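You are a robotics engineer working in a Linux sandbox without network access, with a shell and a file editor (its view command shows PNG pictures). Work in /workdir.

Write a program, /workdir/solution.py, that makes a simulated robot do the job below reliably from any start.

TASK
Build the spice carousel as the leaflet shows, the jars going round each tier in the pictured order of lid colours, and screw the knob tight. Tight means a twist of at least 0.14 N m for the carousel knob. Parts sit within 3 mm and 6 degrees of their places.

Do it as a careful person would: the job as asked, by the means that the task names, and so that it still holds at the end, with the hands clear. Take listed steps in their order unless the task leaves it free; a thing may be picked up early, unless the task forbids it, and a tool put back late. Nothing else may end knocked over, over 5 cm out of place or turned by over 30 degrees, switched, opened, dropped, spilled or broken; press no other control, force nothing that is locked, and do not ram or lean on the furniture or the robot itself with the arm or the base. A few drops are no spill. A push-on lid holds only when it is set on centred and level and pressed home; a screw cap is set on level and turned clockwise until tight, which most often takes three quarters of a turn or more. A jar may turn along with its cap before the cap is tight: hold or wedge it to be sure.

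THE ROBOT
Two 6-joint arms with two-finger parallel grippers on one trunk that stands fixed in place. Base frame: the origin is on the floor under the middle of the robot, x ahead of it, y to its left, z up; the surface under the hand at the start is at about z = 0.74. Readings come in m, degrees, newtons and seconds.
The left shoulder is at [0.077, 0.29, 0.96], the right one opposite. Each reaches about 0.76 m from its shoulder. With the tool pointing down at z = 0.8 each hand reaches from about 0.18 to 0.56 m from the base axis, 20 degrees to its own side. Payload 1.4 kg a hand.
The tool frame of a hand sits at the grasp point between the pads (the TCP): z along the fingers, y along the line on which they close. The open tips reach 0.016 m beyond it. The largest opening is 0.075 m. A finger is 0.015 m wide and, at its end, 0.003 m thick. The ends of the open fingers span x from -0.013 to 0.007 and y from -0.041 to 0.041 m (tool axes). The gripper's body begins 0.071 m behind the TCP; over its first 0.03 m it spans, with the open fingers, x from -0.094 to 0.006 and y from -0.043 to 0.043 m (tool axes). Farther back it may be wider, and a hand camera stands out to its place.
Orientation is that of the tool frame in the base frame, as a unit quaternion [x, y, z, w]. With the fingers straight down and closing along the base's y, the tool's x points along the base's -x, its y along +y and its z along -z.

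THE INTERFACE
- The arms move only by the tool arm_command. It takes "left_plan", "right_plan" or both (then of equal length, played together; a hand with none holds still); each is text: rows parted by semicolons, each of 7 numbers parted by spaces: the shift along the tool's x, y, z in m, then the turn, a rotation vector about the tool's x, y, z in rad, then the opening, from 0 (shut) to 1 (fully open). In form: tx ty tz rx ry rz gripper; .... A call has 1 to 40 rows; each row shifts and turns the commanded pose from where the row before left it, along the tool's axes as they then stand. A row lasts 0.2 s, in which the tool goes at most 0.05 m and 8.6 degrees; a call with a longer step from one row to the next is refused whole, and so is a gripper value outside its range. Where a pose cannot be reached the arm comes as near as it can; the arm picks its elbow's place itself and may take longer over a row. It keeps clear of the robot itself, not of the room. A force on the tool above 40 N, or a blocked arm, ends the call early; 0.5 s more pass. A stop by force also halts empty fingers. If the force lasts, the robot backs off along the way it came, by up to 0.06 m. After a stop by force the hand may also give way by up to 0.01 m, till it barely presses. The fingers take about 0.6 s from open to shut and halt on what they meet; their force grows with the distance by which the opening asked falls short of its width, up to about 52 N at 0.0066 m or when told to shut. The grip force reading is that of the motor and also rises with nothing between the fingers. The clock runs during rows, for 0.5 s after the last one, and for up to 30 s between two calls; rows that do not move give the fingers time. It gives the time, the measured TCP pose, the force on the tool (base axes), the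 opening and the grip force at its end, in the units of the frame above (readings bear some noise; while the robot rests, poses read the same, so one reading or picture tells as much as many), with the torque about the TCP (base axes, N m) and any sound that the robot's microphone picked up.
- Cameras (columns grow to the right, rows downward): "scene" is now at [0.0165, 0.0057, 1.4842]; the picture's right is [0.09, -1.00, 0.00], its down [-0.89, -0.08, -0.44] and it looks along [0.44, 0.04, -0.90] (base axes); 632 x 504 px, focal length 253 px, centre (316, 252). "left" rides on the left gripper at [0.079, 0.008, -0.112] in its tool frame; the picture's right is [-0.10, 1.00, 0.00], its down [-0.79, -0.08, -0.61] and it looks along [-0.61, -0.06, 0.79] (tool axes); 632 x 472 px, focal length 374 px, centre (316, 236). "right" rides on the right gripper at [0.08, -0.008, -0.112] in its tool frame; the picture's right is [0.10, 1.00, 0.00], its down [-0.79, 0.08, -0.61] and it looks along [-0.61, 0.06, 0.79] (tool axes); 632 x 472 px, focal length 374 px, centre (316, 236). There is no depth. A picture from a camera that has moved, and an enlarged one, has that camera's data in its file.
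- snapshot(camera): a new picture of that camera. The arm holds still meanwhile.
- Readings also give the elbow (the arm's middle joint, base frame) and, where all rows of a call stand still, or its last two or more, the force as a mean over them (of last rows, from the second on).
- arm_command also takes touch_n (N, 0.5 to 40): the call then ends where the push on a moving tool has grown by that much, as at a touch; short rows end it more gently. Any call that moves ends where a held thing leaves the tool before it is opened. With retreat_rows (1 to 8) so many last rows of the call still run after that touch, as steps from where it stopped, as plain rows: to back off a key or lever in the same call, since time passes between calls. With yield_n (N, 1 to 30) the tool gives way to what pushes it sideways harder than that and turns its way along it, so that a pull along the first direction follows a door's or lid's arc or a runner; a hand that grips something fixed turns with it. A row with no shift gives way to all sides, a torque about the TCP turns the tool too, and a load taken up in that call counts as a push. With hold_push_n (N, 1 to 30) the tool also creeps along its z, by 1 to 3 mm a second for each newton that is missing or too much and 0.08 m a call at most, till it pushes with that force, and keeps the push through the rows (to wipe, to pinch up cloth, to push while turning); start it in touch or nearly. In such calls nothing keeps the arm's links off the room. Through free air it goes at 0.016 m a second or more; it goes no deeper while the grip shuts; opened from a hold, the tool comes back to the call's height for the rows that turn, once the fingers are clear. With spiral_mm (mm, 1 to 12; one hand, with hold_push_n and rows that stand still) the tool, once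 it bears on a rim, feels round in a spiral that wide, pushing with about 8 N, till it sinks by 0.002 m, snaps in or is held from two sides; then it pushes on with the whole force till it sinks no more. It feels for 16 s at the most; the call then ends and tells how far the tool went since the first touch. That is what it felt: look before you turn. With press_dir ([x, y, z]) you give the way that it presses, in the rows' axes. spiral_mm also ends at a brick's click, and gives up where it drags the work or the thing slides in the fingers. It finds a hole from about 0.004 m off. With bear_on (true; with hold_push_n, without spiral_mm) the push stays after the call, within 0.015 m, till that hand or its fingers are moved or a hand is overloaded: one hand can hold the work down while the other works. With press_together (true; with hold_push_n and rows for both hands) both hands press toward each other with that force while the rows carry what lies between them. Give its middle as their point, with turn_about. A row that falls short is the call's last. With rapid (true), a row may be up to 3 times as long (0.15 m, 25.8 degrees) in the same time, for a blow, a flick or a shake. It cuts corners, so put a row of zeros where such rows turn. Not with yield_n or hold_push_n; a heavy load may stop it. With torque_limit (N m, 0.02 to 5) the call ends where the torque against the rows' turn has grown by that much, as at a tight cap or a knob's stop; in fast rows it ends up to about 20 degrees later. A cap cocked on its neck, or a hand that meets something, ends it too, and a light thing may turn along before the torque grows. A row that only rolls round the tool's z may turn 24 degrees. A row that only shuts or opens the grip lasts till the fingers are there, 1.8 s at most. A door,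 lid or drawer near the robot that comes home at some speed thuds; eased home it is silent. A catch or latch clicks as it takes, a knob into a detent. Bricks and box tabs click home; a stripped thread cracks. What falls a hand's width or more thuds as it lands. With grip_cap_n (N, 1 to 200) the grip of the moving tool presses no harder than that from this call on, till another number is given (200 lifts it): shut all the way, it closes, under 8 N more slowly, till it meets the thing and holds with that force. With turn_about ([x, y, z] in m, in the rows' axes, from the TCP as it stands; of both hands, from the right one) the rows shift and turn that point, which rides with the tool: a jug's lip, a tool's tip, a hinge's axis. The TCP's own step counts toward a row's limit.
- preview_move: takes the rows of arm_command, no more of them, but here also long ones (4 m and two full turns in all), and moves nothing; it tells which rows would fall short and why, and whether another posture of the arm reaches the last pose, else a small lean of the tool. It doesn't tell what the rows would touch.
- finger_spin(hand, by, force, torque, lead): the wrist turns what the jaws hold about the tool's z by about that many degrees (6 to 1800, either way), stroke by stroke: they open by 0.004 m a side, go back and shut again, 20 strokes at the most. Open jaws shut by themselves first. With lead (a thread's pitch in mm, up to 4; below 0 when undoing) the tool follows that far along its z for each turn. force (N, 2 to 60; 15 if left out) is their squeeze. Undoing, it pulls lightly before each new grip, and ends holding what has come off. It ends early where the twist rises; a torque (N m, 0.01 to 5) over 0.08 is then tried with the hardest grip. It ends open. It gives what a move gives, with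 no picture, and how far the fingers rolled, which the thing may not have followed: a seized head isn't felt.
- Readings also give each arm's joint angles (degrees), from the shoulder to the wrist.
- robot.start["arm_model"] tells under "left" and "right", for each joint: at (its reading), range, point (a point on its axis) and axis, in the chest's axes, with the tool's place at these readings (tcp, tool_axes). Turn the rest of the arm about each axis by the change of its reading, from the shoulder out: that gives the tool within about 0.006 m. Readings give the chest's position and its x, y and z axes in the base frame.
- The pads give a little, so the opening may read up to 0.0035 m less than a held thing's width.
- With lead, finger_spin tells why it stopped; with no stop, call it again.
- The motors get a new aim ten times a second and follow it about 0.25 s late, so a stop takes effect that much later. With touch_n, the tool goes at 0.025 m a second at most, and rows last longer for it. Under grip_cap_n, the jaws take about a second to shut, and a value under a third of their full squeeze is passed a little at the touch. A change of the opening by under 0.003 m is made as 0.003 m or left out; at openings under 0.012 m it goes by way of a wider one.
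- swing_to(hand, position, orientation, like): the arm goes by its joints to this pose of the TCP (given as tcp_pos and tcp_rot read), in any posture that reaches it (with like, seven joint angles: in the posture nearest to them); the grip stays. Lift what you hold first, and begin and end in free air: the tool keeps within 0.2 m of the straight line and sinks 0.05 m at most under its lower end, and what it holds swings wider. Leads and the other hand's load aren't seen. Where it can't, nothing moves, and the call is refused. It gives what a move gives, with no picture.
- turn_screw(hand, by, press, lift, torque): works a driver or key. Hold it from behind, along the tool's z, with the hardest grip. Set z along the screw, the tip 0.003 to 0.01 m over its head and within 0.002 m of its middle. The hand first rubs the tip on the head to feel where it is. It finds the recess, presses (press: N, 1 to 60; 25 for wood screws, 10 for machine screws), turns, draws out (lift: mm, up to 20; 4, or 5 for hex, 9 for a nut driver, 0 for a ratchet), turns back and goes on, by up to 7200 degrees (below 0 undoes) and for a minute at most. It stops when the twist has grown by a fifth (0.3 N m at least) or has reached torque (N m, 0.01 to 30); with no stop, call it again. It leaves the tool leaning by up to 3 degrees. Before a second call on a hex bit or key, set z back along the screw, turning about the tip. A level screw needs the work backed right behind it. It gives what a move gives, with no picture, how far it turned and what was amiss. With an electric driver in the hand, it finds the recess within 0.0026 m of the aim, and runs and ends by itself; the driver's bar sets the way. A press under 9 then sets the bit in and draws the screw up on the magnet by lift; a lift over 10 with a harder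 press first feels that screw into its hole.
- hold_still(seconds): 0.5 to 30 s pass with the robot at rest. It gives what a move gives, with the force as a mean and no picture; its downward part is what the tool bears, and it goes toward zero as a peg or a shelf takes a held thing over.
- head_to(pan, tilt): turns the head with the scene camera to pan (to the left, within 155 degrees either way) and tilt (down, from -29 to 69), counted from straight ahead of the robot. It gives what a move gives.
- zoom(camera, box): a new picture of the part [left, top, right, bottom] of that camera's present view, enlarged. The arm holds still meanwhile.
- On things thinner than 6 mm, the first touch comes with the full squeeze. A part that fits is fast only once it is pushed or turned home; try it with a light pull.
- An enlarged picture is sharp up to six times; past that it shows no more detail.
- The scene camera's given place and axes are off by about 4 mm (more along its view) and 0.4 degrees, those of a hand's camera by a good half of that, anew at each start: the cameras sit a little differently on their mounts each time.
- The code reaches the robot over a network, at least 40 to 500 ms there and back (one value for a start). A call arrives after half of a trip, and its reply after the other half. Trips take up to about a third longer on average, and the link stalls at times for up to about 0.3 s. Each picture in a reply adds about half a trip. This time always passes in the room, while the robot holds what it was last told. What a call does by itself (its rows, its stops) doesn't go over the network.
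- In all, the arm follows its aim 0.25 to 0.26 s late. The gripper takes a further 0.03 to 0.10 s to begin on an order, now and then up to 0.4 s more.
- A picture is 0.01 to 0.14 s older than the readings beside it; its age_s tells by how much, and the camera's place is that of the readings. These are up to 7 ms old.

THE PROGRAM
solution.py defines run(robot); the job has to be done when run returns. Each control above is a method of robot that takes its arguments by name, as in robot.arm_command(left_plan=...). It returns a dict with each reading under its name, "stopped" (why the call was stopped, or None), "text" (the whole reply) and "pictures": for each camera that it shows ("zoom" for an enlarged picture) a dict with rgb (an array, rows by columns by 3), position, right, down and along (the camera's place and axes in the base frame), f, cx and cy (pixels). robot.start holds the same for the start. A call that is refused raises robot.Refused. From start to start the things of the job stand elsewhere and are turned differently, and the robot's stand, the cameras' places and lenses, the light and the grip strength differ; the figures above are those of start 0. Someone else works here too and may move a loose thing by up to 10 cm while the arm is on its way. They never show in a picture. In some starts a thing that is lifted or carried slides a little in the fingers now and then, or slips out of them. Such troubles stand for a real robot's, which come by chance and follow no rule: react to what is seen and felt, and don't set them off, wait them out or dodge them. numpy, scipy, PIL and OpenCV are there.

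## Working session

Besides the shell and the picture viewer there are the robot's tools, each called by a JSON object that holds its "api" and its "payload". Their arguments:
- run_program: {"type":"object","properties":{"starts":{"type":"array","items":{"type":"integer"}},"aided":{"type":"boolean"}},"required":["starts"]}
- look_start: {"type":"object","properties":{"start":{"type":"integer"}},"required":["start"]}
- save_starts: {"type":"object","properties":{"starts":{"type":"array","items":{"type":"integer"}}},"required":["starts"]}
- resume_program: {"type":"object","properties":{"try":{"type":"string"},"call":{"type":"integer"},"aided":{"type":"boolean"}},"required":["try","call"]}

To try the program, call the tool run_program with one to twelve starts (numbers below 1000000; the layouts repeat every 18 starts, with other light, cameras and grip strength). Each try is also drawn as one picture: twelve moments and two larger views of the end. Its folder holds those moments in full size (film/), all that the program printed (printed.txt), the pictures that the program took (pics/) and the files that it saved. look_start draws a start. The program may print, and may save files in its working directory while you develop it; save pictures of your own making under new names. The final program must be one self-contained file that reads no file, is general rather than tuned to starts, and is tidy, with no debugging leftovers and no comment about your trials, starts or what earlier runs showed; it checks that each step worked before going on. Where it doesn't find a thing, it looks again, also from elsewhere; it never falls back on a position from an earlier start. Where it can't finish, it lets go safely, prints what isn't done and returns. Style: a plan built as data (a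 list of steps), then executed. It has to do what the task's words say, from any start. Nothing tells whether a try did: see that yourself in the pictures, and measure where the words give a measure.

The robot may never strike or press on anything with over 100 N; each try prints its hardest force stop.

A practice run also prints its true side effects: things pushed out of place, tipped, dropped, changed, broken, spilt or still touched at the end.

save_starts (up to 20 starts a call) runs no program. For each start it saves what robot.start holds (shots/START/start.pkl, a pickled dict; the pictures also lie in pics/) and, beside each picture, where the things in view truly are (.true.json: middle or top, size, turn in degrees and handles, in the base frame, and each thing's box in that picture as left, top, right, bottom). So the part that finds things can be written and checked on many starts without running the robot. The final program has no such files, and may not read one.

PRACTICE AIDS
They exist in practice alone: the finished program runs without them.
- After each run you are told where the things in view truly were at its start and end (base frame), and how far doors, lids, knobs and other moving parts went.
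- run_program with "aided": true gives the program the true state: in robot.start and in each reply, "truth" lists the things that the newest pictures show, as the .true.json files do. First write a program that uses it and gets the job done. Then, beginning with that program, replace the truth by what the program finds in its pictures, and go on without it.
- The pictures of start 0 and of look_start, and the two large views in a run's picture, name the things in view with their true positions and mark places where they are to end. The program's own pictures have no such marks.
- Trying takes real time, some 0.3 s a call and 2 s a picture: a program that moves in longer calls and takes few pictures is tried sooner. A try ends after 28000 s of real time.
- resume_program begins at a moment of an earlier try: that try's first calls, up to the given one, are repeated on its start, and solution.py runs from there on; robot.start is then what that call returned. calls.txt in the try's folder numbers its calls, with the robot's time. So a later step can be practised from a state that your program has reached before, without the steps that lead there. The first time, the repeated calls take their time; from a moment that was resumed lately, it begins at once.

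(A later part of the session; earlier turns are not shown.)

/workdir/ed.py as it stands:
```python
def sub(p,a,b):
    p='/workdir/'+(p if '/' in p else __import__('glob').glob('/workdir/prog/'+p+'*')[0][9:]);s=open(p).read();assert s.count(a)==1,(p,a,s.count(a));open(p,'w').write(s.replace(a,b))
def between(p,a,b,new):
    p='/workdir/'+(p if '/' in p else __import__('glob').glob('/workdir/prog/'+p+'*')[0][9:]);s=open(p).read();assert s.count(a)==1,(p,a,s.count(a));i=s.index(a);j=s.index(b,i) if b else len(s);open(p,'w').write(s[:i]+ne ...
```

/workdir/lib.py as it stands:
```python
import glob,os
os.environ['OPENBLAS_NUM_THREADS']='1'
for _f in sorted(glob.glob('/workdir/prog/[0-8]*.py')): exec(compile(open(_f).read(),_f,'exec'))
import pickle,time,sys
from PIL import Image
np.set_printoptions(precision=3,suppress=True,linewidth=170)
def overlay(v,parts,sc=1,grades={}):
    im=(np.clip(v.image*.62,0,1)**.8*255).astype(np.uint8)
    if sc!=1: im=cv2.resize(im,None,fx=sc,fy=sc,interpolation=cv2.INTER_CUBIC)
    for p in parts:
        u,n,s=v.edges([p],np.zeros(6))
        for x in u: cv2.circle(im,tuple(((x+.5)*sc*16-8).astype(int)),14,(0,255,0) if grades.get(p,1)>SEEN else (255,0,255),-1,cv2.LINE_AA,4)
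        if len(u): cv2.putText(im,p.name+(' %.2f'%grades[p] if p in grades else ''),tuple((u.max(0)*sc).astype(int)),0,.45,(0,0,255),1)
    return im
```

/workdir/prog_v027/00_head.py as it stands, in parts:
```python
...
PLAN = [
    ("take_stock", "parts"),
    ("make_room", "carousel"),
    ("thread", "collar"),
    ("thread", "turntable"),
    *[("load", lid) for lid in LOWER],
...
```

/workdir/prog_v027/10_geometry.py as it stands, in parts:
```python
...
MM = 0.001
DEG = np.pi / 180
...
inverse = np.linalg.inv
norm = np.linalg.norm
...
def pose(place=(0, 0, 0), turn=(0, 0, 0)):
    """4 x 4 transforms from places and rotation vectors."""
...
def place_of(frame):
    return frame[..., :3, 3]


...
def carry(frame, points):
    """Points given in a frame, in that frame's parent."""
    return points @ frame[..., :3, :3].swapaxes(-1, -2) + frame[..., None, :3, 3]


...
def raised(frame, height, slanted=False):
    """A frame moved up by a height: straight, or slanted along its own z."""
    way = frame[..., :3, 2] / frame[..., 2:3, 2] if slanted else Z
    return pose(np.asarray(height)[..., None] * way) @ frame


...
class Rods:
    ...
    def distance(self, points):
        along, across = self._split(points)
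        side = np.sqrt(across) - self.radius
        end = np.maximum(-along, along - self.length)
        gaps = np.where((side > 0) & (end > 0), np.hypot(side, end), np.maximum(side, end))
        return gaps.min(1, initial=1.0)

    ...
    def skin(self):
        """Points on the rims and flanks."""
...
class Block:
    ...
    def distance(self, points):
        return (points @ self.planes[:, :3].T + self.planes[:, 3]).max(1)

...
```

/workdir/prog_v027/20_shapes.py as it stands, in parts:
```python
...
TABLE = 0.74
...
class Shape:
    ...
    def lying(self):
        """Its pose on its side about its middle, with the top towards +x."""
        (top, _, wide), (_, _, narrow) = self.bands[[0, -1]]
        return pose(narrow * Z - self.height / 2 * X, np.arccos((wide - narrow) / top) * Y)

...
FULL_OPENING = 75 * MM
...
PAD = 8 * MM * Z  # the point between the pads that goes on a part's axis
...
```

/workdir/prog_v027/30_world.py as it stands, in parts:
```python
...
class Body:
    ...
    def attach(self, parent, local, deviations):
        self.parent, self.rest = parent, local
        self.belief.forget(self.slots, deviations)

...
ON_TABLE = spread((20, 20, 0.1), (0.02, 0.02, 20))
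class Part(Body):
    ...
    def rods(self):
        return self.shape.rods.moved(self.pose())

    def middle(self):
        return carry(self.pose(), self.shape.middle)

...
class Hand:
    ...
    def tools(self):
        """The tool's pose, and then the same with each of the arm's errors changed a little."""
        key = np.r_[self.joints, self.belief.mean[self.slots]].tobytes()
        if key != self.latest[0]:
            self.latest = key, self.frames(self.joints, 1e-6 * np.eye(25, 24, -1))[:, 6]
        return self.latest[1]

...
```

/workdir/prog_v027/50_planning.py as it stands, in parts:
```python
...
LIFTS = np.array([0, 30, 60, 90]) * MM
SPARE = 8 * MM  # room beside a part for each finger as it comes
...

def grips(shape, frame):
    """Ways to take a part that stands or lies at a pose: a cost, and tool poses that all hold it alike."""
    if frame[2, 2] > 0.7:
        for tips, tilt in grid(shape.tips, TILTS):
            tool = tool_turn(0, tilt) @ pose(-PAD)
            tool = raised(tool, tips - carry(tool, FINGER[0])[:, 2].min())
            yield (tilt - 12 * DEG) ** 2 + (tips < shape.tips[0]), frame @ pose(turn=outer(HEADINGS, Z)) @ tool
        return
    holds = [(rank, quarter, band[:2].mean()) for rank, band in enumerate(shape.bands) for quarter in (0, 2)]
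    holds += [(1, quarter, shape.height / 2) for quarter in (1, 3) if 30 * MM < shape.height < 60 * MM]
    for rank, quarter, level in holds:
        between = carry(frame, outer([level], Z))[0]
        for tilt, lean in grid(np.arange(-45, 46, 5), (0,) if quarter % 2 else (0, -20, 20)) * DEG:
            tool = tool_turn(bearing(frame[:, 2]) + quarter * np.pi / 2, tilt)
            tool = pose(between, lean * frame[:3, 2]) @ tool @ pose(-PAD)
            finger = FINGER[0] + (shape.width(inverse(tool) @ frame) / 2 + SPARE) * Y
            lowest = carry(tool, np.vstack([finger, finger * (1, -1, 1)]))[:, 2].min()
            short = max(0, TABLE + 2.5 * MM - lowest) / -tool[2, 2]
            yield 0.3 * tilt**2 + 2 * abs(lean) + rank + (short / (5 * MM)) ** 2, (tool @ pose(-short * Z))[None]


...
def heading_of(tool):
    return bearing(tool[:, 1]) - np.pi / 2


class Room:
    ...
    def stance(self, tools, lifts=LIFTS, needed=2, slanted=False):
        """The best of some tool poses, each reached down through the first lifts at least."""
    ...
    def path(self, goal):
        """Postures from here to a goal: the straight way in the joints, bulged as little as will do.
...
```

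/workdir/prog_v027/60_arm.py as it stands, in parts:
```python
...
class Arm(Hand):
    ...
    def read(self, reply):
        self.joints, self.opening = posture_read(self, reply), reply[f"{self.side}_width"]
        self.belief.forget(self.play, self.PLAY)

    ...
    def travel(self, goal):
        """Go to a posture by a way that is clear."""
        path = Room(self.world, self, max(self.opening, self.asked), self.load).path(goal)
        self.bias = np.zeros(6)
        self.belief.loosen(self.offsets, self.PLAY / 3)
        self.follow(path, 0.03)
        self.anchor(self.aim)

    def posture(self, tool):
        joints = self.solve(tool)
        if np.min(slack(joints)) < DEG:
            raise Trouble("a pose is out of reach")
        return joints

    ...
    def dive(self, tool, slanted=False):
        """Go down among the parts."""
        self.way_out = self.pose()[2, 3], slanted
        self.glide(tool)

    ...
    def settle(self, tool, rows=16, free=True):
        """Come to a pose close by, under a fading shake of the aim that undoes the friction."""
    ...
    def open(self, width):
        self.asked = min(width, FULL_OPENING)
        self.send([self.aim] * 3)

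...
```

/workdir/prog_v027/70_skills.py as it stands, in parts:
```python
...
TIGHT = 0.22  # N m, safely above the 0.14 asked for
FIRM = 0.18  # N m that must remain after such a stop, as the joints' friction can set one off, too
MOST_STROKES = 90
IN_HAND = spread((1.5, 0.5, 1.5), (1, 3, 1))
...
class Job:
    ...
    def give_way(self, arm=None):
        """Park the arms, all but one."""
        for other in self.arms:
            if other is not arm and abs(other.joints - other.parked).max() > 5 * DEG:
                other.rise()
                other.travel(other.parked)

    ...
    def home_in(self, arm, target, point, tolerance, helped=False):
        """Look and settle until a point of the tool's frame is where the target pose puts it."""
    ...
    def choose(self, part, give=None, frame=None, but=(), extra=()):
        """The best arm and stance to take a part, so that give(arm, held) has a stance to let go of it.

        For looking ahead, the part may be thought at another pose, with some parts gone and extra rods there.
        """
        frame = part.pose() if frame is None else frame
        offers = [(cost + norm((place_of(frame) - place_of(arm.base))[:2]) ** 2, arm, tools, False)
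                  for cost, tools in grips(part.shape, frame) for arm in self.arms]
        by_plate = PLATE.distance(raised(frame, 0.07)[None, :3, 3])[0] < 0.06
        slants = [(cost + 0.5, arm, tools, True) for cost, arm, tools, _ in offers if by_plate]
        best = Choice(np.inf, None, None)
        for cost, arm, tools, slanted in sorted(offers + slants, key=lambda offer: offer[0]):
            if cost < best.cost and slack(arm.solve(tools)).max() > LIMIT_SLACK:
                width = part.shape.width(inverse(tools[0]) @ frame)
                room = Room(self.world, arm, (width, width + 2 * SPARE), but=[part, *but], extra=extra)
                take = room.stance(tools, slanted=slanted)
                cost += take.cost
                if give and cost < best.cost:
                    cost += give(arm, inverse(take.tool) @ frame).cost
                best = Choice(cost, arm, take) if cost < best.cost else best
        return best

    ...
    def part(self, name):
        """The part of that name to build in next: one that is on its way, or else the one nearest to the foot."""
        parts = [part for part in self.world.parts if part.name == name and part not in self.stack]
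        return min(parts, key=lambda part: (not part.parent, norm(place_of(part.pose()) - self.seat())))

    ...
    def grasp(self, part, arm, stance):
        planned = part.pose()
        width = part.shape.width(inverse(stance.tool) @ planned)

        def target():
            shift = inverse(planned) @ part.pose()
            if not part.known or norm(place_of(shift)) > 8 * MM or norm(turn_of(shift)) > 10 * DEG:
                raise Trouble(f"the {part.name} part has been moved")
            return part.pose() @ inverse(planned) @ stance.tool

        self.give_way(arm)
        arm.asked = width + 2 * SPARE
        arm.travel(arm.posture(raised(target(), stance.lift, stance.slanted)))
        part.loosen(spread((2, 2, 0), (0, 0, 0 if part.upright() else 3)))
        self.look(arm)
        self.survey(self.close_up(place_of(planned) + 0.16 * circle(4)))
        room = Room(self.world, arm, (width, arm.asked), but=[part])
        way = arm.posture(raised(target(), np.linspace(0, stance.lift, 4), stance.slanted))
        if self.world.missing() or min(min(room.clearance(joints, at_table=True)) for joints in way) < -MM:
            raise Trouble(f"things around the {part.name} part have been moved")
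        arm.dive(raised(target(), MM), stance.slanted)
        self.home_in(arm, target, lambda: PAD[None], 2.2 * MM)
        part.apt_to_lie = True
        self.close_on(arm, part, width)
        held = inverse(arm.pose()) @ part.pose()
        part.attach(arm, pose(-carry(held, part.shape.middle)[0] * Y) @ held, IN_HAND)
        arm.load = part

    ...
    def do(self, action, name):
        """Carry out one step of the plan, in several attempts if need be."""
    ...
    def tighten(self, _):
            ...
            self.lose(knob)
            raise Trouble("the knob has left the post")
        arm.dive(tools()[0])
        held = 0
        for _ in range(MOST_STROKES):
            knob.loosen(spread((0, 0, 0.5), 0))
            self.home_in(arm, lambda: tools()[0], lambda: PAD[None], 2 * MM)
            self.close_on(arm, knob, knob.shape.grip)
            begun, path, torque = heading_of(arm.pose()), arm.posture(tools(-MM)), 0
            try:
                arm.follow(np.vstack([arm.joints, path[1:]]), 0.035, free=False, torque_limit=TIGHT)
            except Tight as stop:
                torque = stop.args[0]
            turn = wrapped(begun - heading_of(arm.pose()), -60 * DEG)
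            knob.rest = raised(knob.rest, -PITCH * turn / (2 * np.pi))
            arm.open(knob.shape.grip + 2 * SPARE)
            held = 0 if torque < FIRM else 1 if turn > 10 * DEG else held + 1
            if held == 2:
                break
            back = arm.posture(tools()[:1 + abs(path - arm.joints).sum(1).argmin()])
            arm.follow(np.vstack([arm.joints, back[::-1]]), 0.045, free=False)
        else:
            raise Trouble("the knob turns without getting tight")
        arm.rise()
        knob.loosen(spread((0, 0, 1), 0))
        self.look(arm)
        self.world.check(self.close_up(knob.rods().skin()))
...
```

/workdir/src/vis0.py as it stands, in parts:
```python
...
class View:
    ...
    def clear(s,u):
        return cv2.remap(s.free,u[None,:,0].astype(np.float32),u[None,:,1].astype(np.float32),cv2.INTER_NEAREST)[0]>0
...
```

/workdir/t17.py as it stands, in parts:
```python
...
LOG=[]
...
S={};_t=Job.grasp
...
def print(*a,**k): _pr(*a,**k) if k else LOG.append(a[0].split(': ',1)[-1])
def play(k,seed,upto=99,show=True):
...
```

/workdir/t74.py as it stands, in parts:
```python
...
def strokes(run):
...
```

View /workdir/runs/027_start108/film.png

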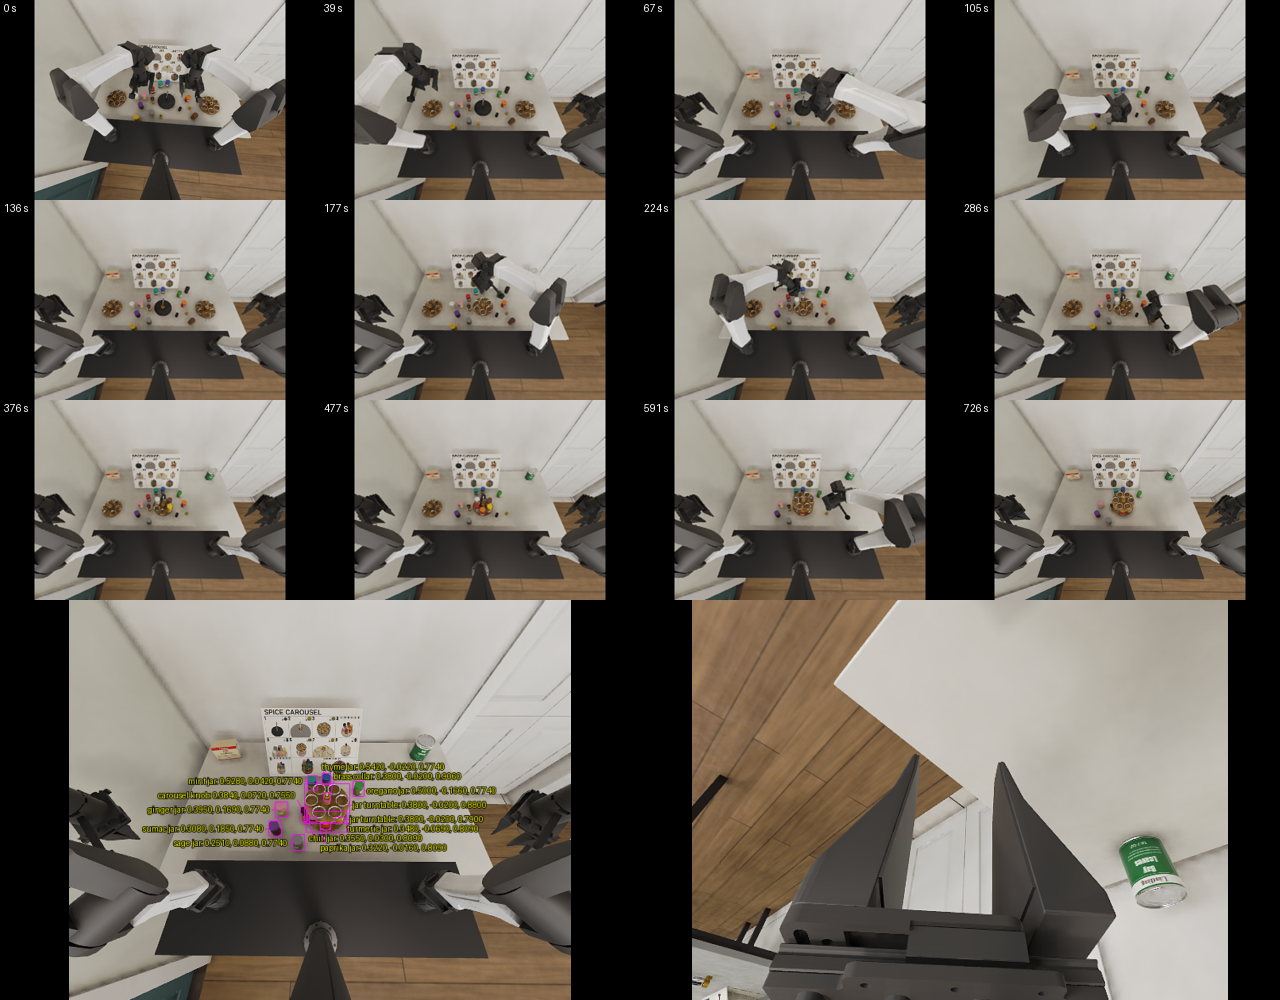

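```bash
cd /workdir && cat rec.py | head -30 && cat > t75.py <<'EOF'
# a part lies against the carousel when its turn comes
__name__='x';exec(open('t17.py').read())
def trial(k,step,angles):
  import copy
  base=play(k,0,step,False)
  for ang in angles:
    job=S['job']=copy.deepcopy(base);w=job.world;action,name=PLAN[step];p=job.part(name);c=place_of(w.foot.pose())
    for r in np.arange(.08,.2,.001):
        p.attach(None,pose(c*(1,1,0)+TABLE*Z+r*np.array([np.cos(ang*DEG),np.sin(ang*DEG),0]),(ang+float(os.environ.get('TURN',90)))*DEG*Z)@p.shape.lying(),ON_TABLE)
        if w.rods(but=[p]).distance(p.rods().skin()).min()>.001: break
    if r>.125: print(k,ang,'taken',flush=True);continue
    LOG.clear();S['name']=name;t=time.time();was=p.middle()[0,:2];job.part=lambda n,f=job.part:p if n==name else f(n)
    job.find_all=lambda:setattr(p,'known',True)
    try: job.do(action,name);res='ok'
    except Trouble as e: res='FAILED'
    print(k,ang,name,res,'r%.0f'%(r/MM),'%.0fs'%(time.time()-t),', '.join(LOG[:7]),flush=True)
step=int(sys.argv[1])
for k in map(int,sys.argv[3:]): trial(k,step,list(map(float,sys.argv[2].split(','))))
EOF
export OMP_NUM_THREADS=1; (timeout 560 python3 t75.py 14 88,135,180,225 0 > /tmp/a.txt 2>&1 & timeout 560 python3 t75.py 14 270,315,0,45 0 > /tmp/b.txt 2>&1; wait); cat /tmp/a.txt /tmp/b.txt
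```

```text
exec(open('/workdir/lib.py').read())
NAMES={'chili':'red','paprika':'orange','turmeric':'yellow','cumin':'brown','pepper':'black','garlic':'white','oregano':'green','mint':'teal','thyme':'blue','sumac':'purple','ginger':'pink','sage':'grey'}
def tname(n):
    w=n.split()
    return NAMES.get(w[0]) or next((k for k in ('foot','turntable','collar','spacer','knob') if k in w),n)
def load(run):
    R=pickle.load(open(f'/workdir/runs/{run}/rec.pkl','rb'))
    return R
def pic(p):
    return {**p,'rgb':cv2.imdecode(p['rgb'],1) if np.ndim(p['rgb'])<3 else p['rgb']}
class _U(pickle.Unpickler):
    def persistent_load(s,i):
        return None if i=='robot' else globals()[i[4:]] if i.startswith('cls') else SHAPES[i[6:]]
def state(run,n): return _U(open(f'/workdir/runs/{run}/state_{n:04d}.pkl','rb')).load()
class Refused(Exception): pass
0 88.0 knob ok r93 19s pink l 0.0 t15 h-20 l90, put standing [0.41 0.3 ], purple l 0.0 t10 h-30 l90, put standing [0.32 0.21], put lying [0.47 0.18]
0 135.0 knob ok r94 20s grey r 0.0 t10 h60 l90, put standing [ 0.38 -0.24], put lying [ 0.38 -0.39]
0 180.0 knob FAILED r90 20s there is no grip on the knob part, there is no grip on the knob part, there is no grip on the knob part
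0 225.0 knob ok r91 8s put lying [0.41 0.3 ]
0 270.0 knob ok r92 8s put lying [ 0.38 -0.24]
0 315.0 knob ok r93 16s green r 0.0 t15 h20 l90, put standing [ 0.41 -0.3 ], put lying [ 0.32 -0.21]
0 0.0 knob FAILED r94 16s there is no grip on the knob part, there is no grip on the knob part, there is no grip on the knob part
0 45.0 knob ok r93 13s teal l 0.1 t25 h-60 l90, put standing [0.41 0.3 ], put lying [0.53 0.12]
```

```bash
cd /workdir && sed -n 275,310p runs/027_start108/calls.txt | cut -c1-120 | paste - - - ; python3 - <<'EOF'
import cv2,json,glob,numpy as np
fs=sorted(glob.glob('runs/027_start108/pics/*_zoom.png'))[-8:]
ims=[cv2.imread(f) for f in fs]
im=np.vstack([np.hstack(ims[:4]),np.hstack(ims[4:])])
print(im.shape)
cv2.imwrite('pics/p108.png',cv2.resize(im[100:700,900:1700],None,fx=1.3,fy=1.3))
EOF
```

```text
275 599.3 s arm_command	276 602.8 s arm_command	277 603.0 s snapshot
278 603.6 s zoom	279 607.7 s arm_command	280 608.6 s swing_to
281 608.8 s snapshot	282 611.1 s arm_command	283 611.2 s snapshot
284 611.8 s zoom	285 617.9 s arm_command	286 620.0 s arm_command
287 621.5 s arm_command	288 624.0 s arm_command	289 624.2 s snapshot
290 635.3 s arm_command	291 636.1 s swing_to	292 641.1 s arm_command
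293 642.0 s swing_to	294 642.2 s snapshot	295 642.8 s zoom
296 646.4 s arm_command	297 646.6 s snapshot	298 649.5 s arm_command
299 651.1 s arm_command	300 652.0 s swing_to	301 653.7 s arm_command
302 656.4 s arm_command	303 661.5 s arm_command	304 662.5 s swing_to
305 662.6 s zoom	306 662.9 s zoom	307 663.2 s zoom
308 663.5 s zoom	309 663.8 s zoom	310 664.1 s zoom
(1008, 2528, 3)
```

View /workdir/pics/p108.png

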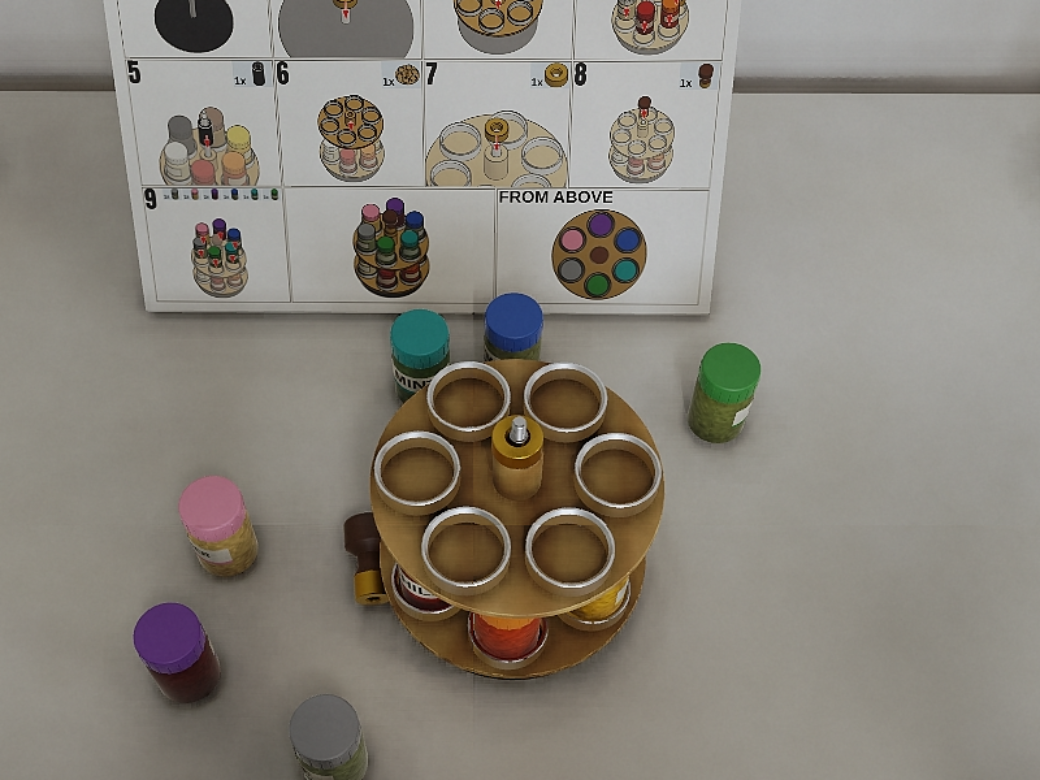

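```bash
cd /workdir && python3 - <<'EOF'
from ed import *
sub('70','''        slants = [(cost + 0.5, arm, tools, True) for cost, arm, tools, _ in offers if by_plate]
''','''        by_foot = not part.parent and norm(carry(frame, part.shape.middle) - place_of(self.world.foot.pose())) < 0.125
        slants = [(cost + 0.5, arm, tools, True) for cost, arm, tools, _ in offers if by_plate or by_foot]
''')
EOF
cat lib.py | head; sed -i 's/.min()>.001: break/.min()>float(os.environ.get("GAP",-.001)): break/' t75.py
export OMP_NUM_THREADS=1; (TH=0 timeout 560 python3 t75.py 14 88,135,180,225 0 > /tmp/a.txt 2>&1 & TH=0 timeout 560 python3 t75.py 14 270,315,0,45 0 > /tmp/b.txt 2>&1; wait); cat /tmp/a.txt /tmp/b.txt
```

```text
import glob,os
os.environ['OPENBLAS_NUM_THREADS']='1'
for _f in sorted(glob.glob('/workdir/prog/[0-8]*.py')): exec(compile(open(_f).read(),_f,'exec'))
import pickle,time,sys
from PIL import Image
np.set_printoptions(precision=3,suppress=True,linewidth=170)
def overlay(v,parts,sc=1,grades={}):
    im=(np.clip(v.image*.62,0,1)**.8*255).astype(np.uint8)
    if sc!=1: im=cv2.resize(im,None,fx=sc,fy=sc,interpolation=cv2.INTER_CUBIC)
    for p in parts:
0 88.0 knob ok r86 33s pink l 0.0 t15 h-20 l90, put standing [0.41 0.3 ], purple l 0.0 t10 h-30 l90, put standing [0.32 0.21], knob l 2.0 t-20 h88 l90, put lying [0.47 0.18], knob l 0.1 t15 h-88 l90
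0 135.0 knob ok r87 33s grey r 0.0 t10 h60 l90, put standing [ 0.38 -0.24], knob r 1.4 t-20 h-225 l90, put lying [ 0.38 -0.39], knob r 0.2 t5 h-268 l90
0 180.0 knob FAILED r88 37s there is no grip on the knob part, there is no grip on the knob part, there is no grip on the knob part
0 225.0 knob ok r87 17s knob l 1.7 t-15 h-135 l60, path 3s, put lying [0.41 0.3 ], knob l 0.1 t-10 h-258 l90
0 270.0 knob ok r88 11s knob r 0.9 t-35 h-90 l90, put lying [ 0.38 -0.24], knob r 0.1 t5 h-256 l90
0 315.0 knob ok r88 26s green r 0.0 t15 h20 l90, put standing [ 0.41 -0.3 ], knob r 1.5 t-25 h-45 l30, put lying [ 0.32 -0.21], knob r 0.2 t15 h-17 l90
0 0.0 knob FAILED r89 30s there is no grip on the knob part, there is no grip on the knob part, there is no grip on the knob part
0 45.0 knob ok r85 25s teal l 0.1 t25 h-60 l90, put standing [0.41 0.3 ], knob l 2.1 t-20 h45 l30, put lying [0.53 0.12], knob l 0.0 t15 h-58 l90
```

```bash
cd /workdir && ls -la dev; cat dev/spy.py; for f in dev/x[5-8].py; do echo "== $f"; cat $f | head -30; done
```

```text
total 52
drwxr-xr-x  2 agent agent 4096 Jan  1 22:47 .
drwxr-xr-x 16 agent agent 4096 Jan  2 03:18 ..
-rw-r--r--  1 agent agent 7273 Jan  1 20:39 spy.py
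-rw-r--r--  1 agent agent  151 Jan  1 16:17 x1.py
-rw-r--r--  1 agent agent 1123 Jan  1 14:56 x2.py
-rw-r--r--  1 agent agent 2216 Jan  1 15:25 x3.py
-rw-r--r--  1 agent agent  388 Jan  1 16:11 x4.py
-rw-r--r--  1 agent agent  982 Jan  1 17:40 x5.py
-rw-r--r--  1 agent agent 1730 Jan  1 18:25 x6.py
-rw-r--r--  1 agent agent 1250 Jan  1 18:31 x7.py
-rw-r--r--  1 agent agent  656 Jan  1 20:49 x8.py
-rw-r--r--  1 agent agent  770 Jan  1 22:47 x9.py


# ======================================================================== development harness
import pickle, time, traceback, json, os
np.set_printoptions(precision=2, suppress=True, linewidth=200)
_NAMES={'chili':'red','paprika':'orange','turmeric':'yellow','cumin':'brown','pepper':'black','garlic':'white','oregano':'green','mint':'teal','thyme':'blue','sumac':'purple','ginger':'pink','sage':'grey'}
def _name(n):
    w=n.split()
    return _NAMES.get(w[0]) or next((k for k in ('foot','turntable','collar','spacer','knob') if k in w),n)
_LOG=open('dev.txt','w');_S=dict(n=0,t=0,truth=[],rec=[])
def say(*a): print(*a,file=_LOG,flush=True)
class Spy:
    def __init__(s,r): s._r=r;s.start=r.start;s.Refused=r.Refused
    def __getattr__(s,name):
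        f=getattr(s._r,name)
        def call(**k):
            _S['n']+=1
            try: r=f(**k)
            except s.Refused as e: say('#%d %s REFUSED %s'%(_S['n'],name,e));raise
            _S['t']=r.get('time_s',_S['t'])
            if r.get('truth'): _S['truth']=r['truth'];_S['tn']=_S['n']
            _S['rec'].append((_S['n'],name,k,{**r,'pictures':{c:{**p,'rgb':cv2.imencode('.jpg',np.asarray(p['rgb']),[1,97,cv2.IMWRITE_JPEG_SAMPLING_FACTOR,cv2.IMWRITE_JPEG_SAMPLING_FACTOR_444])[1]} for c,p in r.get('pictures',{}).items()}}))
            for l in r.get('text','').split('\n'):
                if 'leant' in l: print('LEANT',_S['n'],l)
            if name not in('snapshot','zoom'):
                h=k.get('hand') or ('left' if 'left_plan' in k else 'right')
                o={a:(b.count(';')+1 if a.endswith('plan') else b) for a,b in k.items() if a not in('position','orientation')}
                x={a:b for a,b in r.items() if b and not a.startswith(('left_','right_','chest','head','time_s','text','pictures','truth','left joints','right joints'))}
                say('#%d %.1fs %s %s F%s T%s w%.1f g%.0f'%(_S['n'],_S['t'],name,o,r.get(h+'_wrist_force'),r.get(h+'_torque'),r.get(h+'_width',0)/MM,r.get(h+'_finger_force',0)),x or '')
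            return r
        return call
def _overlay(v,parts,grades):
    im=(np.clip(v.image*.62,0,1)**.8*255).astype(np.uint8);sc=1.5 if im.shape[1]<1000 else 1
    if sc!=1: im=cv2.resize(im,None,fx=sc,fy=sc,interpolation=cv2.INTER_CUBIC)
    for p in parts:
        u,n,s=v.edges([p],np.zeros(6))
        for x in u: cv2.circle(im,tuple(((x+.5)*sc*16-8).astype(int)),14,(0,255,0) if grades.get(p,1)>SEEN else (255,0,255),-1,cv2.LINE_AA,4)
        if len(u): cv2.putText(im,p.name+(' %.2f'%grades[p] if p in grades else ''),tuple((u.max(0)*sc).astype(int)),0,.45,(0,0,255),1)
    return im
def _truth_of(p):
    T=_S['truth'];T=T['things'] if isinstance(T,dict) else T
    c=[t for t in T if _name(t['name'])==p.name]
    return min(c,key=lambda t:norm(p.middle()[0]-t['centre'])) if c else None
def _wrap(cls,name,after=None,before=None):
    f=getattr(cls,name)
    def g(self,*a,**k):
        if before: before(self,*a,**k)
        r=f(self,*a,**k)
        if after: after(self,r,*a,**k)
        return r
    setattr(cls,name,g)
def _after_take_in(world,grades,view,*a,**k):
    job=_S['job'];grades=grades or {}
    cam=view.camera.parent.side if view.camera.parent else 'scene'
    cv2.imwrite('ov_%04d.jpg'%_S['n'],_overlay(view,job.world.known(),grades)[...,::-1],[1,80])
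    say('#%d view %s:'%(_S['n'],cam),' '.join('%s %.2f'%(p.name,g) for p,g in grades.items()),'| missing',[p.name for p in job.world.missing()])
    if _S.get('tn')==_S['n']:
        out=[]
        for p in [job.world.foot]+[a.load for a in job.arms if a.load]+[_S.get('part')]:
            t=p and _truth_of(p)
            if t and p.name not in [o[0] for o in out]: out.append((p.name,(p.middle()[0]-t['centre'])/MM,'tilt %.1f/%s'%(np.arccos(p.pose()[2,2].clip(-1,1))/DEG,t['tilt']),t['centre'],t['yaw']))
        say('      belief-truth',*[x for o in out for x in o])
_plain_check=World.check
def _check(w,v):
    g=_plain_check(w,v);_S['checks']=_S.get('checks',0)+1
    if not v.camera.parent: _after_take_in(w,g,v)
    return g
World.check=_check
_wrap(World,'check_from_hand',lambda w,g,v:(_after_take_in(w,g,v),_S['checks']>1 and say('      REALIGN tries',_S['checks'])),lambda w,v:_S.update(checks=0))
def _before_search(w,v): _S['miss']=w.missing()
def _after_search(w,r,v):
    if _S['miss']:
        say('#%d search found'%_S['n'],[(p.name,(place_of(p.pose())[:2]/MM).round().tolist(),'' if p.upright() else 'lying') for p in _S['miss'] if p.known],'missing',[p.name for p in w.missing()])
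        cv2.imwrite('ov_%04ds.jpg'%_S['n'],_overlay(v,w.known(),{})[...,::-1],[1,80])
_wrap(World,'search',_after_search,_before_search)
_wrap(View,'leaflet',lambda v,r:say('leaflet',r[0],place_of(r[1]),turn_of(r[1])/DEG))
_wrap(Job,'prepare',before=lambda job:_S.update(job=job))
_print=print
def print(*a,**k):
    _print(*a,**k)
    if 'file' not in k: say('PRINT',*a)
_wrap(Arm,'follow',lambda a,r,path,*x,**k:say('      follow',a.side,'q',a.joints/DEG,'err',(a.joints-path[-1])/DEG,'mm',(place_of(chain(a.base,a.joints)[6])-place_of(chain(a.base,path[-1])[6]))/MM,'fric',a.friction))
_wrap(Arm,'settle',lambda a,r,tool,*x,**k:say('      settle',a.side,'err',(a.joints-a.solve(tool))/DEG,'mm',(place_of(a.pose())-place_of(tool))/MM,'bias',a.bias/DEG))
def _after_choose(job,c,part,*a,**k):
    _S['part']=part
    say('   choice',part.name,c.arm and '%s cost %.2f tilt %.0f head %.0f lift %.0f'%(c.arm.side,c.cost,np.arcsin(-c.stance.tool[2,0])/DEG,heading_of(c.stance.tool)/DEG,c.stance.lift/MM))
def _before_take(job,part,arm,st):
    _S['part']=part
    say('   choice',part.name,'%s cost %.2f tilt %.0f head %.0f lift %.0f slant %d'%(arm.side,st.cost,np.arcsin(-st.tool[2,0])/DEG,heading_of(st.tool)/DEG,st.lift/MM,st.slanted),'at',place_of(part.pose())/MM)
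_wrap(Job,'grasp',before=_before_take)
_wrap(Job,'spin',before=lambda job,tier,turn:say('   SPIN %.0f'%(turn/DEG)))
_wrap(Job,'bring',before=lambda job,arm,st,*a,**k:say('   bring cost %.2f tilt %.0f head %.0f lift %.0f'%(st.cost,np.arcsin(-st.tool[2,0])/DEG,heading_of(st.tool)/DEG,st.lift/MM),'to',place_of(st.tool@arm.load.local())/MM))
class _P(pickle.Pickler):
    def persistent_id(s,o):
        if isinstance(o,Spy): return 'robot'
        if isinstance(o,type) and globals().get(o.__name__) is o: return 'cls '+o.__name__
        if isinstance(o,Shape): return 'shape '+next(k for k,v in SHAPES.items() if v is o)
class _U(pickle.Unpickler):
    def persistent_load(s,i):
        return s.robot if i=='robot' else globals()[i[4:]] if i.startswith('cls') else SHAPES[i[6:]]
def save_state(job,tag):
    with open('state_%04d.pkl'%_S['n'],'wb') as f: _P(f).dump(job)
    say('=== state at call',_S['n'],tag,'t=%.0f cpu=%.0f'%(_S['t'],time.process_time()))
def load_state(spy,path):
    u=_U(open(path,'rb'));u.robot=spy;_S['n']=int(path[-8:-4]);_S['job']=u.load();return _S['job']
_wrap(Job,'do',before=lambda job,*a:save_state(job,a))
_real_run=run
def run(robot):
    spy=Spy(robot)
    try: (globals().get('experiment') or _real_run)(spy)
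    except Exception:
        say(traceback.format_exc());print(traceback.format_exc().splitlines()[-1])
    finally:
        pickle.dump([(0,'start',{},robot.start)]+_S['rec'],open('rec.pkl','wb'));print('calls',_S['n'],'t',_S['t'],'cpu %.0f'%time.process_time())
== dev/x5.py
def tell(job,tag):
    knob=[p for p in job.world.parts if p.name=='knob'][0]
    job.close_up(job.post_top()+grid((-.09,.09),(-.09,.09),(-.19,.06)))
    T=_S['truth'];T=T['things'] if isinstance(T,dict) else T
    say('TELL',tag,*[{k:v for k,v in t.items() if k not in('box','size')} for t in T if 'knob' in t['name'] or 'foot' in t['name']],'belief',knob.middle()[0]/MM)
def experiment(robot):
    job = Job(robot)
    job.prepare()
    for action, name in PLAN[:2]+PLAN[8:11]:
        job.do(action,name)
    save_state(job,'stack')
    part=job.part('knob')
    arm, stance = job.fetch(part, lambda arm, held: job.on_post(part, arm, held))
    say('stance tilt',np.arcsin(-stance.tool[2,0])/DEG,'head',heading_of(stance.tool)/DEG)
    over = job.bring(arm, stance, job.post_top, 4 * MM, 1.3 * MM, helped=True)
    save_state(job,'above')
    tell(job,'above')
    arm.settle(over(-10 * MM), rows=24, free=False)
    tell(job,'down')
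    job.look(arm)
    save_state(job,'down')
== dev/x6.py
def tell(job,arm,tag):
    job.robot.snapshot(camera=arm.side)
    T=_S['truth'];T=T['things'] if isinstance(T,dict) else T
    say('TELL',tag,*[(t['name'][9:],t['centre'],t['yaw'],t['tilt'],t['size'] if tag=='begin' else '') for t in T if 'knob' in t['name'] or 'foot' in t['name']],'head %.1f'%(heading_of(arm.pose())/DEG),'z %.1f'%(arm.pose()[2,3]/MM))
def experiment(robot):
    job = load_state(robot,'/workdir/runs/018_start5/state_0177.pkl')
    arm=job.arms[0];knob=arm.load
    robot.head_to(pan=150,tilt=-20);robot.snapshot(camera='scene');robot.snapshot(camera='right')
    tell(job,arm,'begin')
    arm.load=None;knob.attach(job.world.foot,pose(.183*Z),spread(.5,.3));arm.open(.042);arm.rise()
    top=job.post_top();out=bearing(top-place_of(arm.base))
    arm.asked=FULL_OPENING
    arm.travel(arm.posture(pose(top+.035*Z)@tool_turn(out,50*DEG)@pose(-.035*Z)));job.look(arm);save_state(job,'side')
    def tools(hs,z=0): return pose(job.post_top()+(.028+z)*Z)@tool_turn(hs,20*DEG)@pose(-16*MM*Z)
    hs=out+np.arange(-120,121,5)*DEG
    sl=slack(arm.solve(tools(hs)));say((hs/DEG).round(),(sl/DEG).round())
    ok=hs[sl>8*DEG];mid=ok.mean();hi=min(ok.max(),mid+60*DEG);lo=max(ok.min(),mid-60*DEG);say(hi/DEG,lo/DEG)
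    arm.asked=.046
    arm.travel(arm.posture(tools(hi,.05)));job.look(arm);arm.glide(tools(hi));job.look(arm);arm.settle(tools(hi));save_state(job,'ready')
    for i in range(8):
        arm.shut(30)
        arm.follow(np.vstack([arm.joints,arm.posture(tools(np.linspace(hi,lo,22)[1:],-2*MM))]),0.02,False)
        tell(job,arm,'stroke %d'%i)
        arm.open(0.044)
        arm.follow(np.vstack([arm.joints,arm.posture(tools(np.linspace(lo,hi,22)[1:]))]),0.025,False)
        save_state(job,'back')
== dev/x7.py
def tell(job,arm,tag):
    job.robot.snapshot(camera=arm.side)
    T=_S['truth'];T=T['things'] if isinstance(T,dict) else T
    say('TELL',tag,*[(t['name'][9:],t['centre'],t['yaw'],t['tilt']) for t in T if 'knob' in t['name'] or 'foot' in t['name'] or 'turntable' in t['name'] or 'collar' in t['name']],'head %.1f'%(heading_of(arm.pose())/DEG),'z %.1f'%(arm.pose()[2,3]/MM))
def experiment(robot):
    job = load_state(robot,'/workdir/runs/020_start5/state_0232.pkl')
    arm=job.arms[0];hi,lo=22*DEG,-98*DEG
    def tools(hs,z=0): return pose(job.post_top()+(.024+z)*Z)@tool_turn(hs,20*DEG)@pose(-16*MM*Z)
    send=arm.send;stops=0
    for i in range(20):
        z=-.4*MM*min(i,14)
        arm.shut(30)
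        arm.send=lambda aims:send(aims,torque_limit=0.2)
        try: arm.follow(np.vstack([arm.joints,arm.posture(tools(np.linspace(hi,lo,22)[1:],z-MM))]),0.03,False)
        except Trouble as e: say('STOP',e,_S['rec'][-2][3]['text']);stops+=1
        arm.send=send
        tell(job,arm,'stroke %d'%i)
        arm.open(0.044)
        arm.follow(np.vstack([arm.joints,arm.posture(tools(np.linspace(heading_of(arm.pose()),hi,22)[1:],z))]),0.04,False)
        if i==10: arm.send=None;del arm.send;save_state(job,'back')
        if stops==3: break
== dev/x8.py
def tell(job,tag):
    T=job.robot.snapshot(camera='scene')['truth'];T=T['things'] if isinstance(T,dict) else T
    say('TELL',tag,*[(t['name'][:12],t['centre'],t['yaw'],t['tilt']) for t in T if t['centre'][2]>.82 or 'turntable' in t['name']],'belief %.1f'%(bearing(job.stack[3].pose()[:,0])/DEG))
def experiment(robot):
    job = load_state(robot,'/workdir/runs/022_start13/state_0620.pkl');job.world.sides=(-.58,.57)
    for a in job.arms: a.parked=np.array([50*a.sign,-12,12,-8,0,0])*DEG
    tell(job,'before')
    _wrap(Job,'spin',lambda j,*a:tell(j,'after'))
    job.spin(job.stack[3],80*DEG)
    for step in PLAN[-5:]: job.do(*step)
    job.finish()
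```

```bash
cd /workdir && python3 - <<'EOF'
from ed import *
sub('50','''    holds += [(1, quarter, shape.height / 2) for quarter in (1, 3) if 30 * MM < shape.height < 60 * MM]
''','''    by_ends = 4 if narrow_fit(shape.height) else 1
    holds += [(by_ends, quarter, shape.height / 2) for quarter in (1, 3) if shape.height > 30 * MM]
''')
sub('50','''def grips(shape, frame):
''','''def narrow_fit(width):
    return width + 2 * SPARE > FULL_OPENING


def grips(shape, frame):
''')
sub('70','''        def target():
            shift = inverse(planned) @ part.pose()
''','''        def target(height=0):
            shift = inverse(planned) @ part.pose()
''')
sub('70','''            return part.pose() @ inverse(planned) @ stance.tool

        self.give_way(arm)
        arm.asked = width + 2 * SPARE
        arm.travel(arm.posture(raised(target(), stance.lift, stance.slanted)))
''','''            return raised(part.pose() @ inverse(planned) @ stance.tool, height, stance.slanted)

        self.give_way(arm)
        arm.asked = min(width + 2 * SPARE, FULL_OPENING)
        arm.travel(arm.posture(target(stance.lift)))
''')
sub('70','''        way = arm.posture(raised(target(), np.linspace(0, stance.lift, 4), stance.slanted))
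''','''        way = arm.posture(target(np.linspace(0, stance.lift, 4)))
''')
sub('70','''        arm.dive(raised(target(), MM), stance.slanted)
        self.home_in(arm, target, lambda: PAD[None], 2.2 * MM)
''','''        if narrow_fit(width):
            arm.dive(target(LIFTS[1]), stance.slanted)
            self.home_in(arm, partial(target, LIFTS[1]), lambda: PAD[None], 1.3 * MM)
            arm.settle(target(), rows=32, free=False)
        else:
            arm.dive(raised(target(), MM), stance.slanted)
        self.home_in(arm, target, lambda: PAD[None], 2.2 * MM)
''')
sub('70','''FIRM = 0.18  # N m that must remain after such a stop, as the joints' friction can set one off, too
''','''FIRM = 0.18  # N m; a stop that leaves less counts only a third, as the joints' friction can set one off, too
''')
sub('70','''            begun, path, torque = heading_of(arm.pose()), arm.posture(tools(-MM)), 0
''','''            begun, path, proof = heading_of(arm.pose()), arm.posture(tools(-MM)), 0
''')
sub('70','''                torque = stop.args[0]
''','''                proof = 3 if stop.args[0] > FIRM else 1
''')
sub('70','''            held = 0 if torque < FIRM else 1 if turn > 10 * DEG else held + 1
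            if held == 2:
''','''            held = proof + (held if turn < 10 * DEG else 0)
            if held >= 6:
''')
EOF
cat > t76.py <<'EOF'
exec(open('t74.py').read().split("if __name__")[0])
for run in sys.argv[1:]:
    if not os.path.exists(f'runs/{run}/rec.pkl'): continue
    rows=strokes(run)
    if not rows: continue
    held=0;first=None;worst=0
    for i,r in enumerate(rows):
        proof=0 if not r['row'] else 3 if r['T']>.18 else 1
        held=proof+(held if r['turn']<10 else 0)
        if held>=6 and first is None: first=i
        rest=sum(x['adv'] if x['adv'] is not None else 0 for x in rows[i+1:])
        if rest>25: worst=max(worst,held)
    print(run,len(rows),'new stop at',None if first is None else first+1,'knob went on by',None if first is None else round(sum(x['adv'] or 0 for x in rows[first+1:]),1),'most proof while loose',worst,flush=True)
EOF
timeout 550 python3 t76.py $(ls runs | grep -E '^02[56]')
```

```text
025_start73 42 new stop at 42 knob went on by 0 most proof while loose 0
025_start74 29 new stop at 29 knob went on by 0 most proof while loose 0
025_start76 21 new stop at 21 knob went on by 0 most proof while loose 0
025_start77 22 new stop at 22 knob went on by 0 most proof while loose 0
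025_start79 22 new stop at 22 knob went on by 0 most proof while loose 0
025_start83 20 new stop at 20 knob went on by 0 most proof while loose 0
025_start87 21 new stop at 21 knob went on by 0 most proof while loose 0
026_start88 21 new stop at 21 knob went on by 0 most proof while loose 0
026_start89 22 new stop at 22 knob went on by 0 most proof while loose 0
026_start90 23 new stop at 23 knob went on by 0 most proof while loose 0
026_start91 28 new stop at None knob went on by None most proof while loose 0
026_start92 30 new stop at 30 knob went on by 0 most proof while loose 0
026_start93 23 new stop at 23 knob went on by 0 most proof while loose 0
026_start94 21 new stop at 21 knob went on by 0 most proof while loose 0
026_start95 20 new stop at 20 knob went on by 0 most proof while loose 0
026_start96 22 new stop at None knob went on by None most proof while loose 0
026_start97 37 new stop at 37 knob went on by 0 most proof while loose 0
026_start98 29 new stop at 29 knob went on by 0 most proof while loose 0
026_start99 20 new stop at 20 knob went on by 0 most proof while loose 0
```

```bash
cd /workdir && python3 -c "
exec(open('lib.py').read());print(list(enumerate(PLAN)))"; export OMP_NUM_THREADS=1; (TH=0 timeout 560 python3 t75.py 16 88,135,180,225 0 > /tmp/a.txt 2>&1 & TH=0 timeout 560 python3 t75.py 16 270,315,0,45 0 > /tmp/b.txt 2>&1; wait); cat /tmp/a.txt /tmp/b.txt
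```

```text
[(0, ('take_stock', 'parts')), (1, ('make_room', 'carousel')), (2, ('thread', 'collar')), (3, ('thread', 'turntable')), (4, ('load', 'white')), (5, ('load', 'black')), (6, ('load', 'brown')), (7, ('load', 'yellow')), (8, ('load', 'orange')), (9, ('load', 'red')), (10, ('inspect', 'lower tier')), (11, ('thread', 'spacer')), (12, ('thread', 'turntable')), (13, ('thread', 'collar')), (14, ('thread', 'knob')), (15, ('tighten', 'knob')), (16, ('load', 'grey')), (17, ('load', 'pink')), (18, ('load', 'purple')), (19, ('load', 'blue')), (20, ('load', 'teal')), (21, ('load', 'green')), (22, ('inspect', 'upper tier'))]
0 88.0 grey ok r83 34s pink l 0.0 t15 h-20 l90, put standing [0.41 0.3 ], purple l 0.0 t10 h-30 l90, put standing [0.26 0.15], grey l 1.6 t-40 h88 l90, put lying [0.38 0.18], grey l 0.1 t20 h-60 l90
0 135.0 grey ok r83 19s grey r 2.6 t-20 h-225 l90, put lying [ 0.38 -0.24], grey r 0.1 t20 h-20 l90
0 180.0 grey FAILED r84 40s there is no grip on the grey part, there is no grip on the grey part, there is no grip on the grey part
0 225.0 grey ok r88 18s grey l 1.5 t-15 h-135 l90, put lying [0.41 0.3 ], grey l 0.1 t-5 h-260 l90
0 270.0 grey ok r83 14s grey r 1.4 t-40 h-90 l90, put lying [ 0.38 -0.24], grey r 0.1 t20 h-20 l90
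0 315.0 grey ok r83 29s green r 0.0 t15 h20 l90, put standing [ 0.41 -0.3 ], grey r 2.8 t-20 h-45 l90, put lying [ 0.29 -0.21], grey r 0.1 t-5 h0 l90
0 0.0 grey FAILED r83 32s there is no grip on the grey part, there is no grip on the grey part, there is no grip on the grey part
0 45.0 grey ok r88 28s teal l 0.1 t25 h-60 l90, put standing [0.41 0.3 ], grey l 1.5 t-15 h45 l90, put lying [0.53 0.12], grey l 0.1 t20 h-60 l90
```

```bash
cd /workdir && python3 - <<'EOF'
from ed import *
sub('70','stop.args[0] > FIRM','stop.args[0] >= FIRM')
EOF
sed -i "s/r\['T'\]>.18/r['T']>=.18/; s/rest=sum(x\['adv'\] if x\['adv'\] is not None else 0 for x in rows\[i+1:\])/rest=sum(x['turn'] for x in rows[i+1:] if x['turn']>12)/" t76.py
sed -i 's/np.arange(.08,.2,.001)/np.arange(float(os.environ.get("R0",.08)),.2,.001)/' t75.py
export OMP_NUM_THREADS=1; (timeout 550 python3 t76.py $(ls runs | grep -E '^02[56]') > /tmp/a.txt 2>&1 & R0=.1 TH=0 timeout 560 python3 t75.py 16 180,0,160,20 0 > /tmp/b.txt 2>&1; wait); cut -d' ' -f1,2,6,15 /tmp/a.txt | paste - - - -; cat /tmp/b.txt
```

```text
025_start73 42 42 loose	025_start74 29 29 loose	025_start76 21 21 loose	025_start77 22 22 loose
025_start79 22 22 loose	025_start83 20 20 loose	025_start87 21 21 loose	026_start88 21 21 loose
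026_start89 22 22 loose	026_start90 23 23 loose	026_start91 28 28 loose	026_start92 30 30 loose
026_start93 23 23 loose	026_start94 21 21 loose	026_start95 20 20 loose	026_start96 22 22 loose
026_start97 37 37 loose	026_start98 29 29 loose	026_start99 20 20 loose	
0 180.0 grey FAILED r100 41s there is no grip on the grey part, there is no grip on the grey part, there is no grip on the grey part
0 0.0 grey FAILED r100 32s there is no grip on the grey part, there is no grip on the grey part, there is no grip on the grey part
0 160.0 grey FAILED r100 47s there is no grip on the grey part, there is no grip on the grey part, there is no grip on the grey part
0 20.0 grey FAILED r100 35s there is no grip on the grey part, there is no grip on the grey part, there is no grip on the grey part
```

```bash
cd /workdir && awk '{print $1,$NF}' /tmp/a.txt | paste - - - - -
```

```text
025_start73 2	025_start74 0	025_start76 0	025_start77 1	025_start79 1
025_start83 0	025_start87 0	026_start88 1	026_start89 1	026_start90 1
026_start91 2	026_start92 0	026_start93 3	026_start94 0	026_start95 0
026_start96 1	026_start97 1	026_start98 0	026_start99 0	
```

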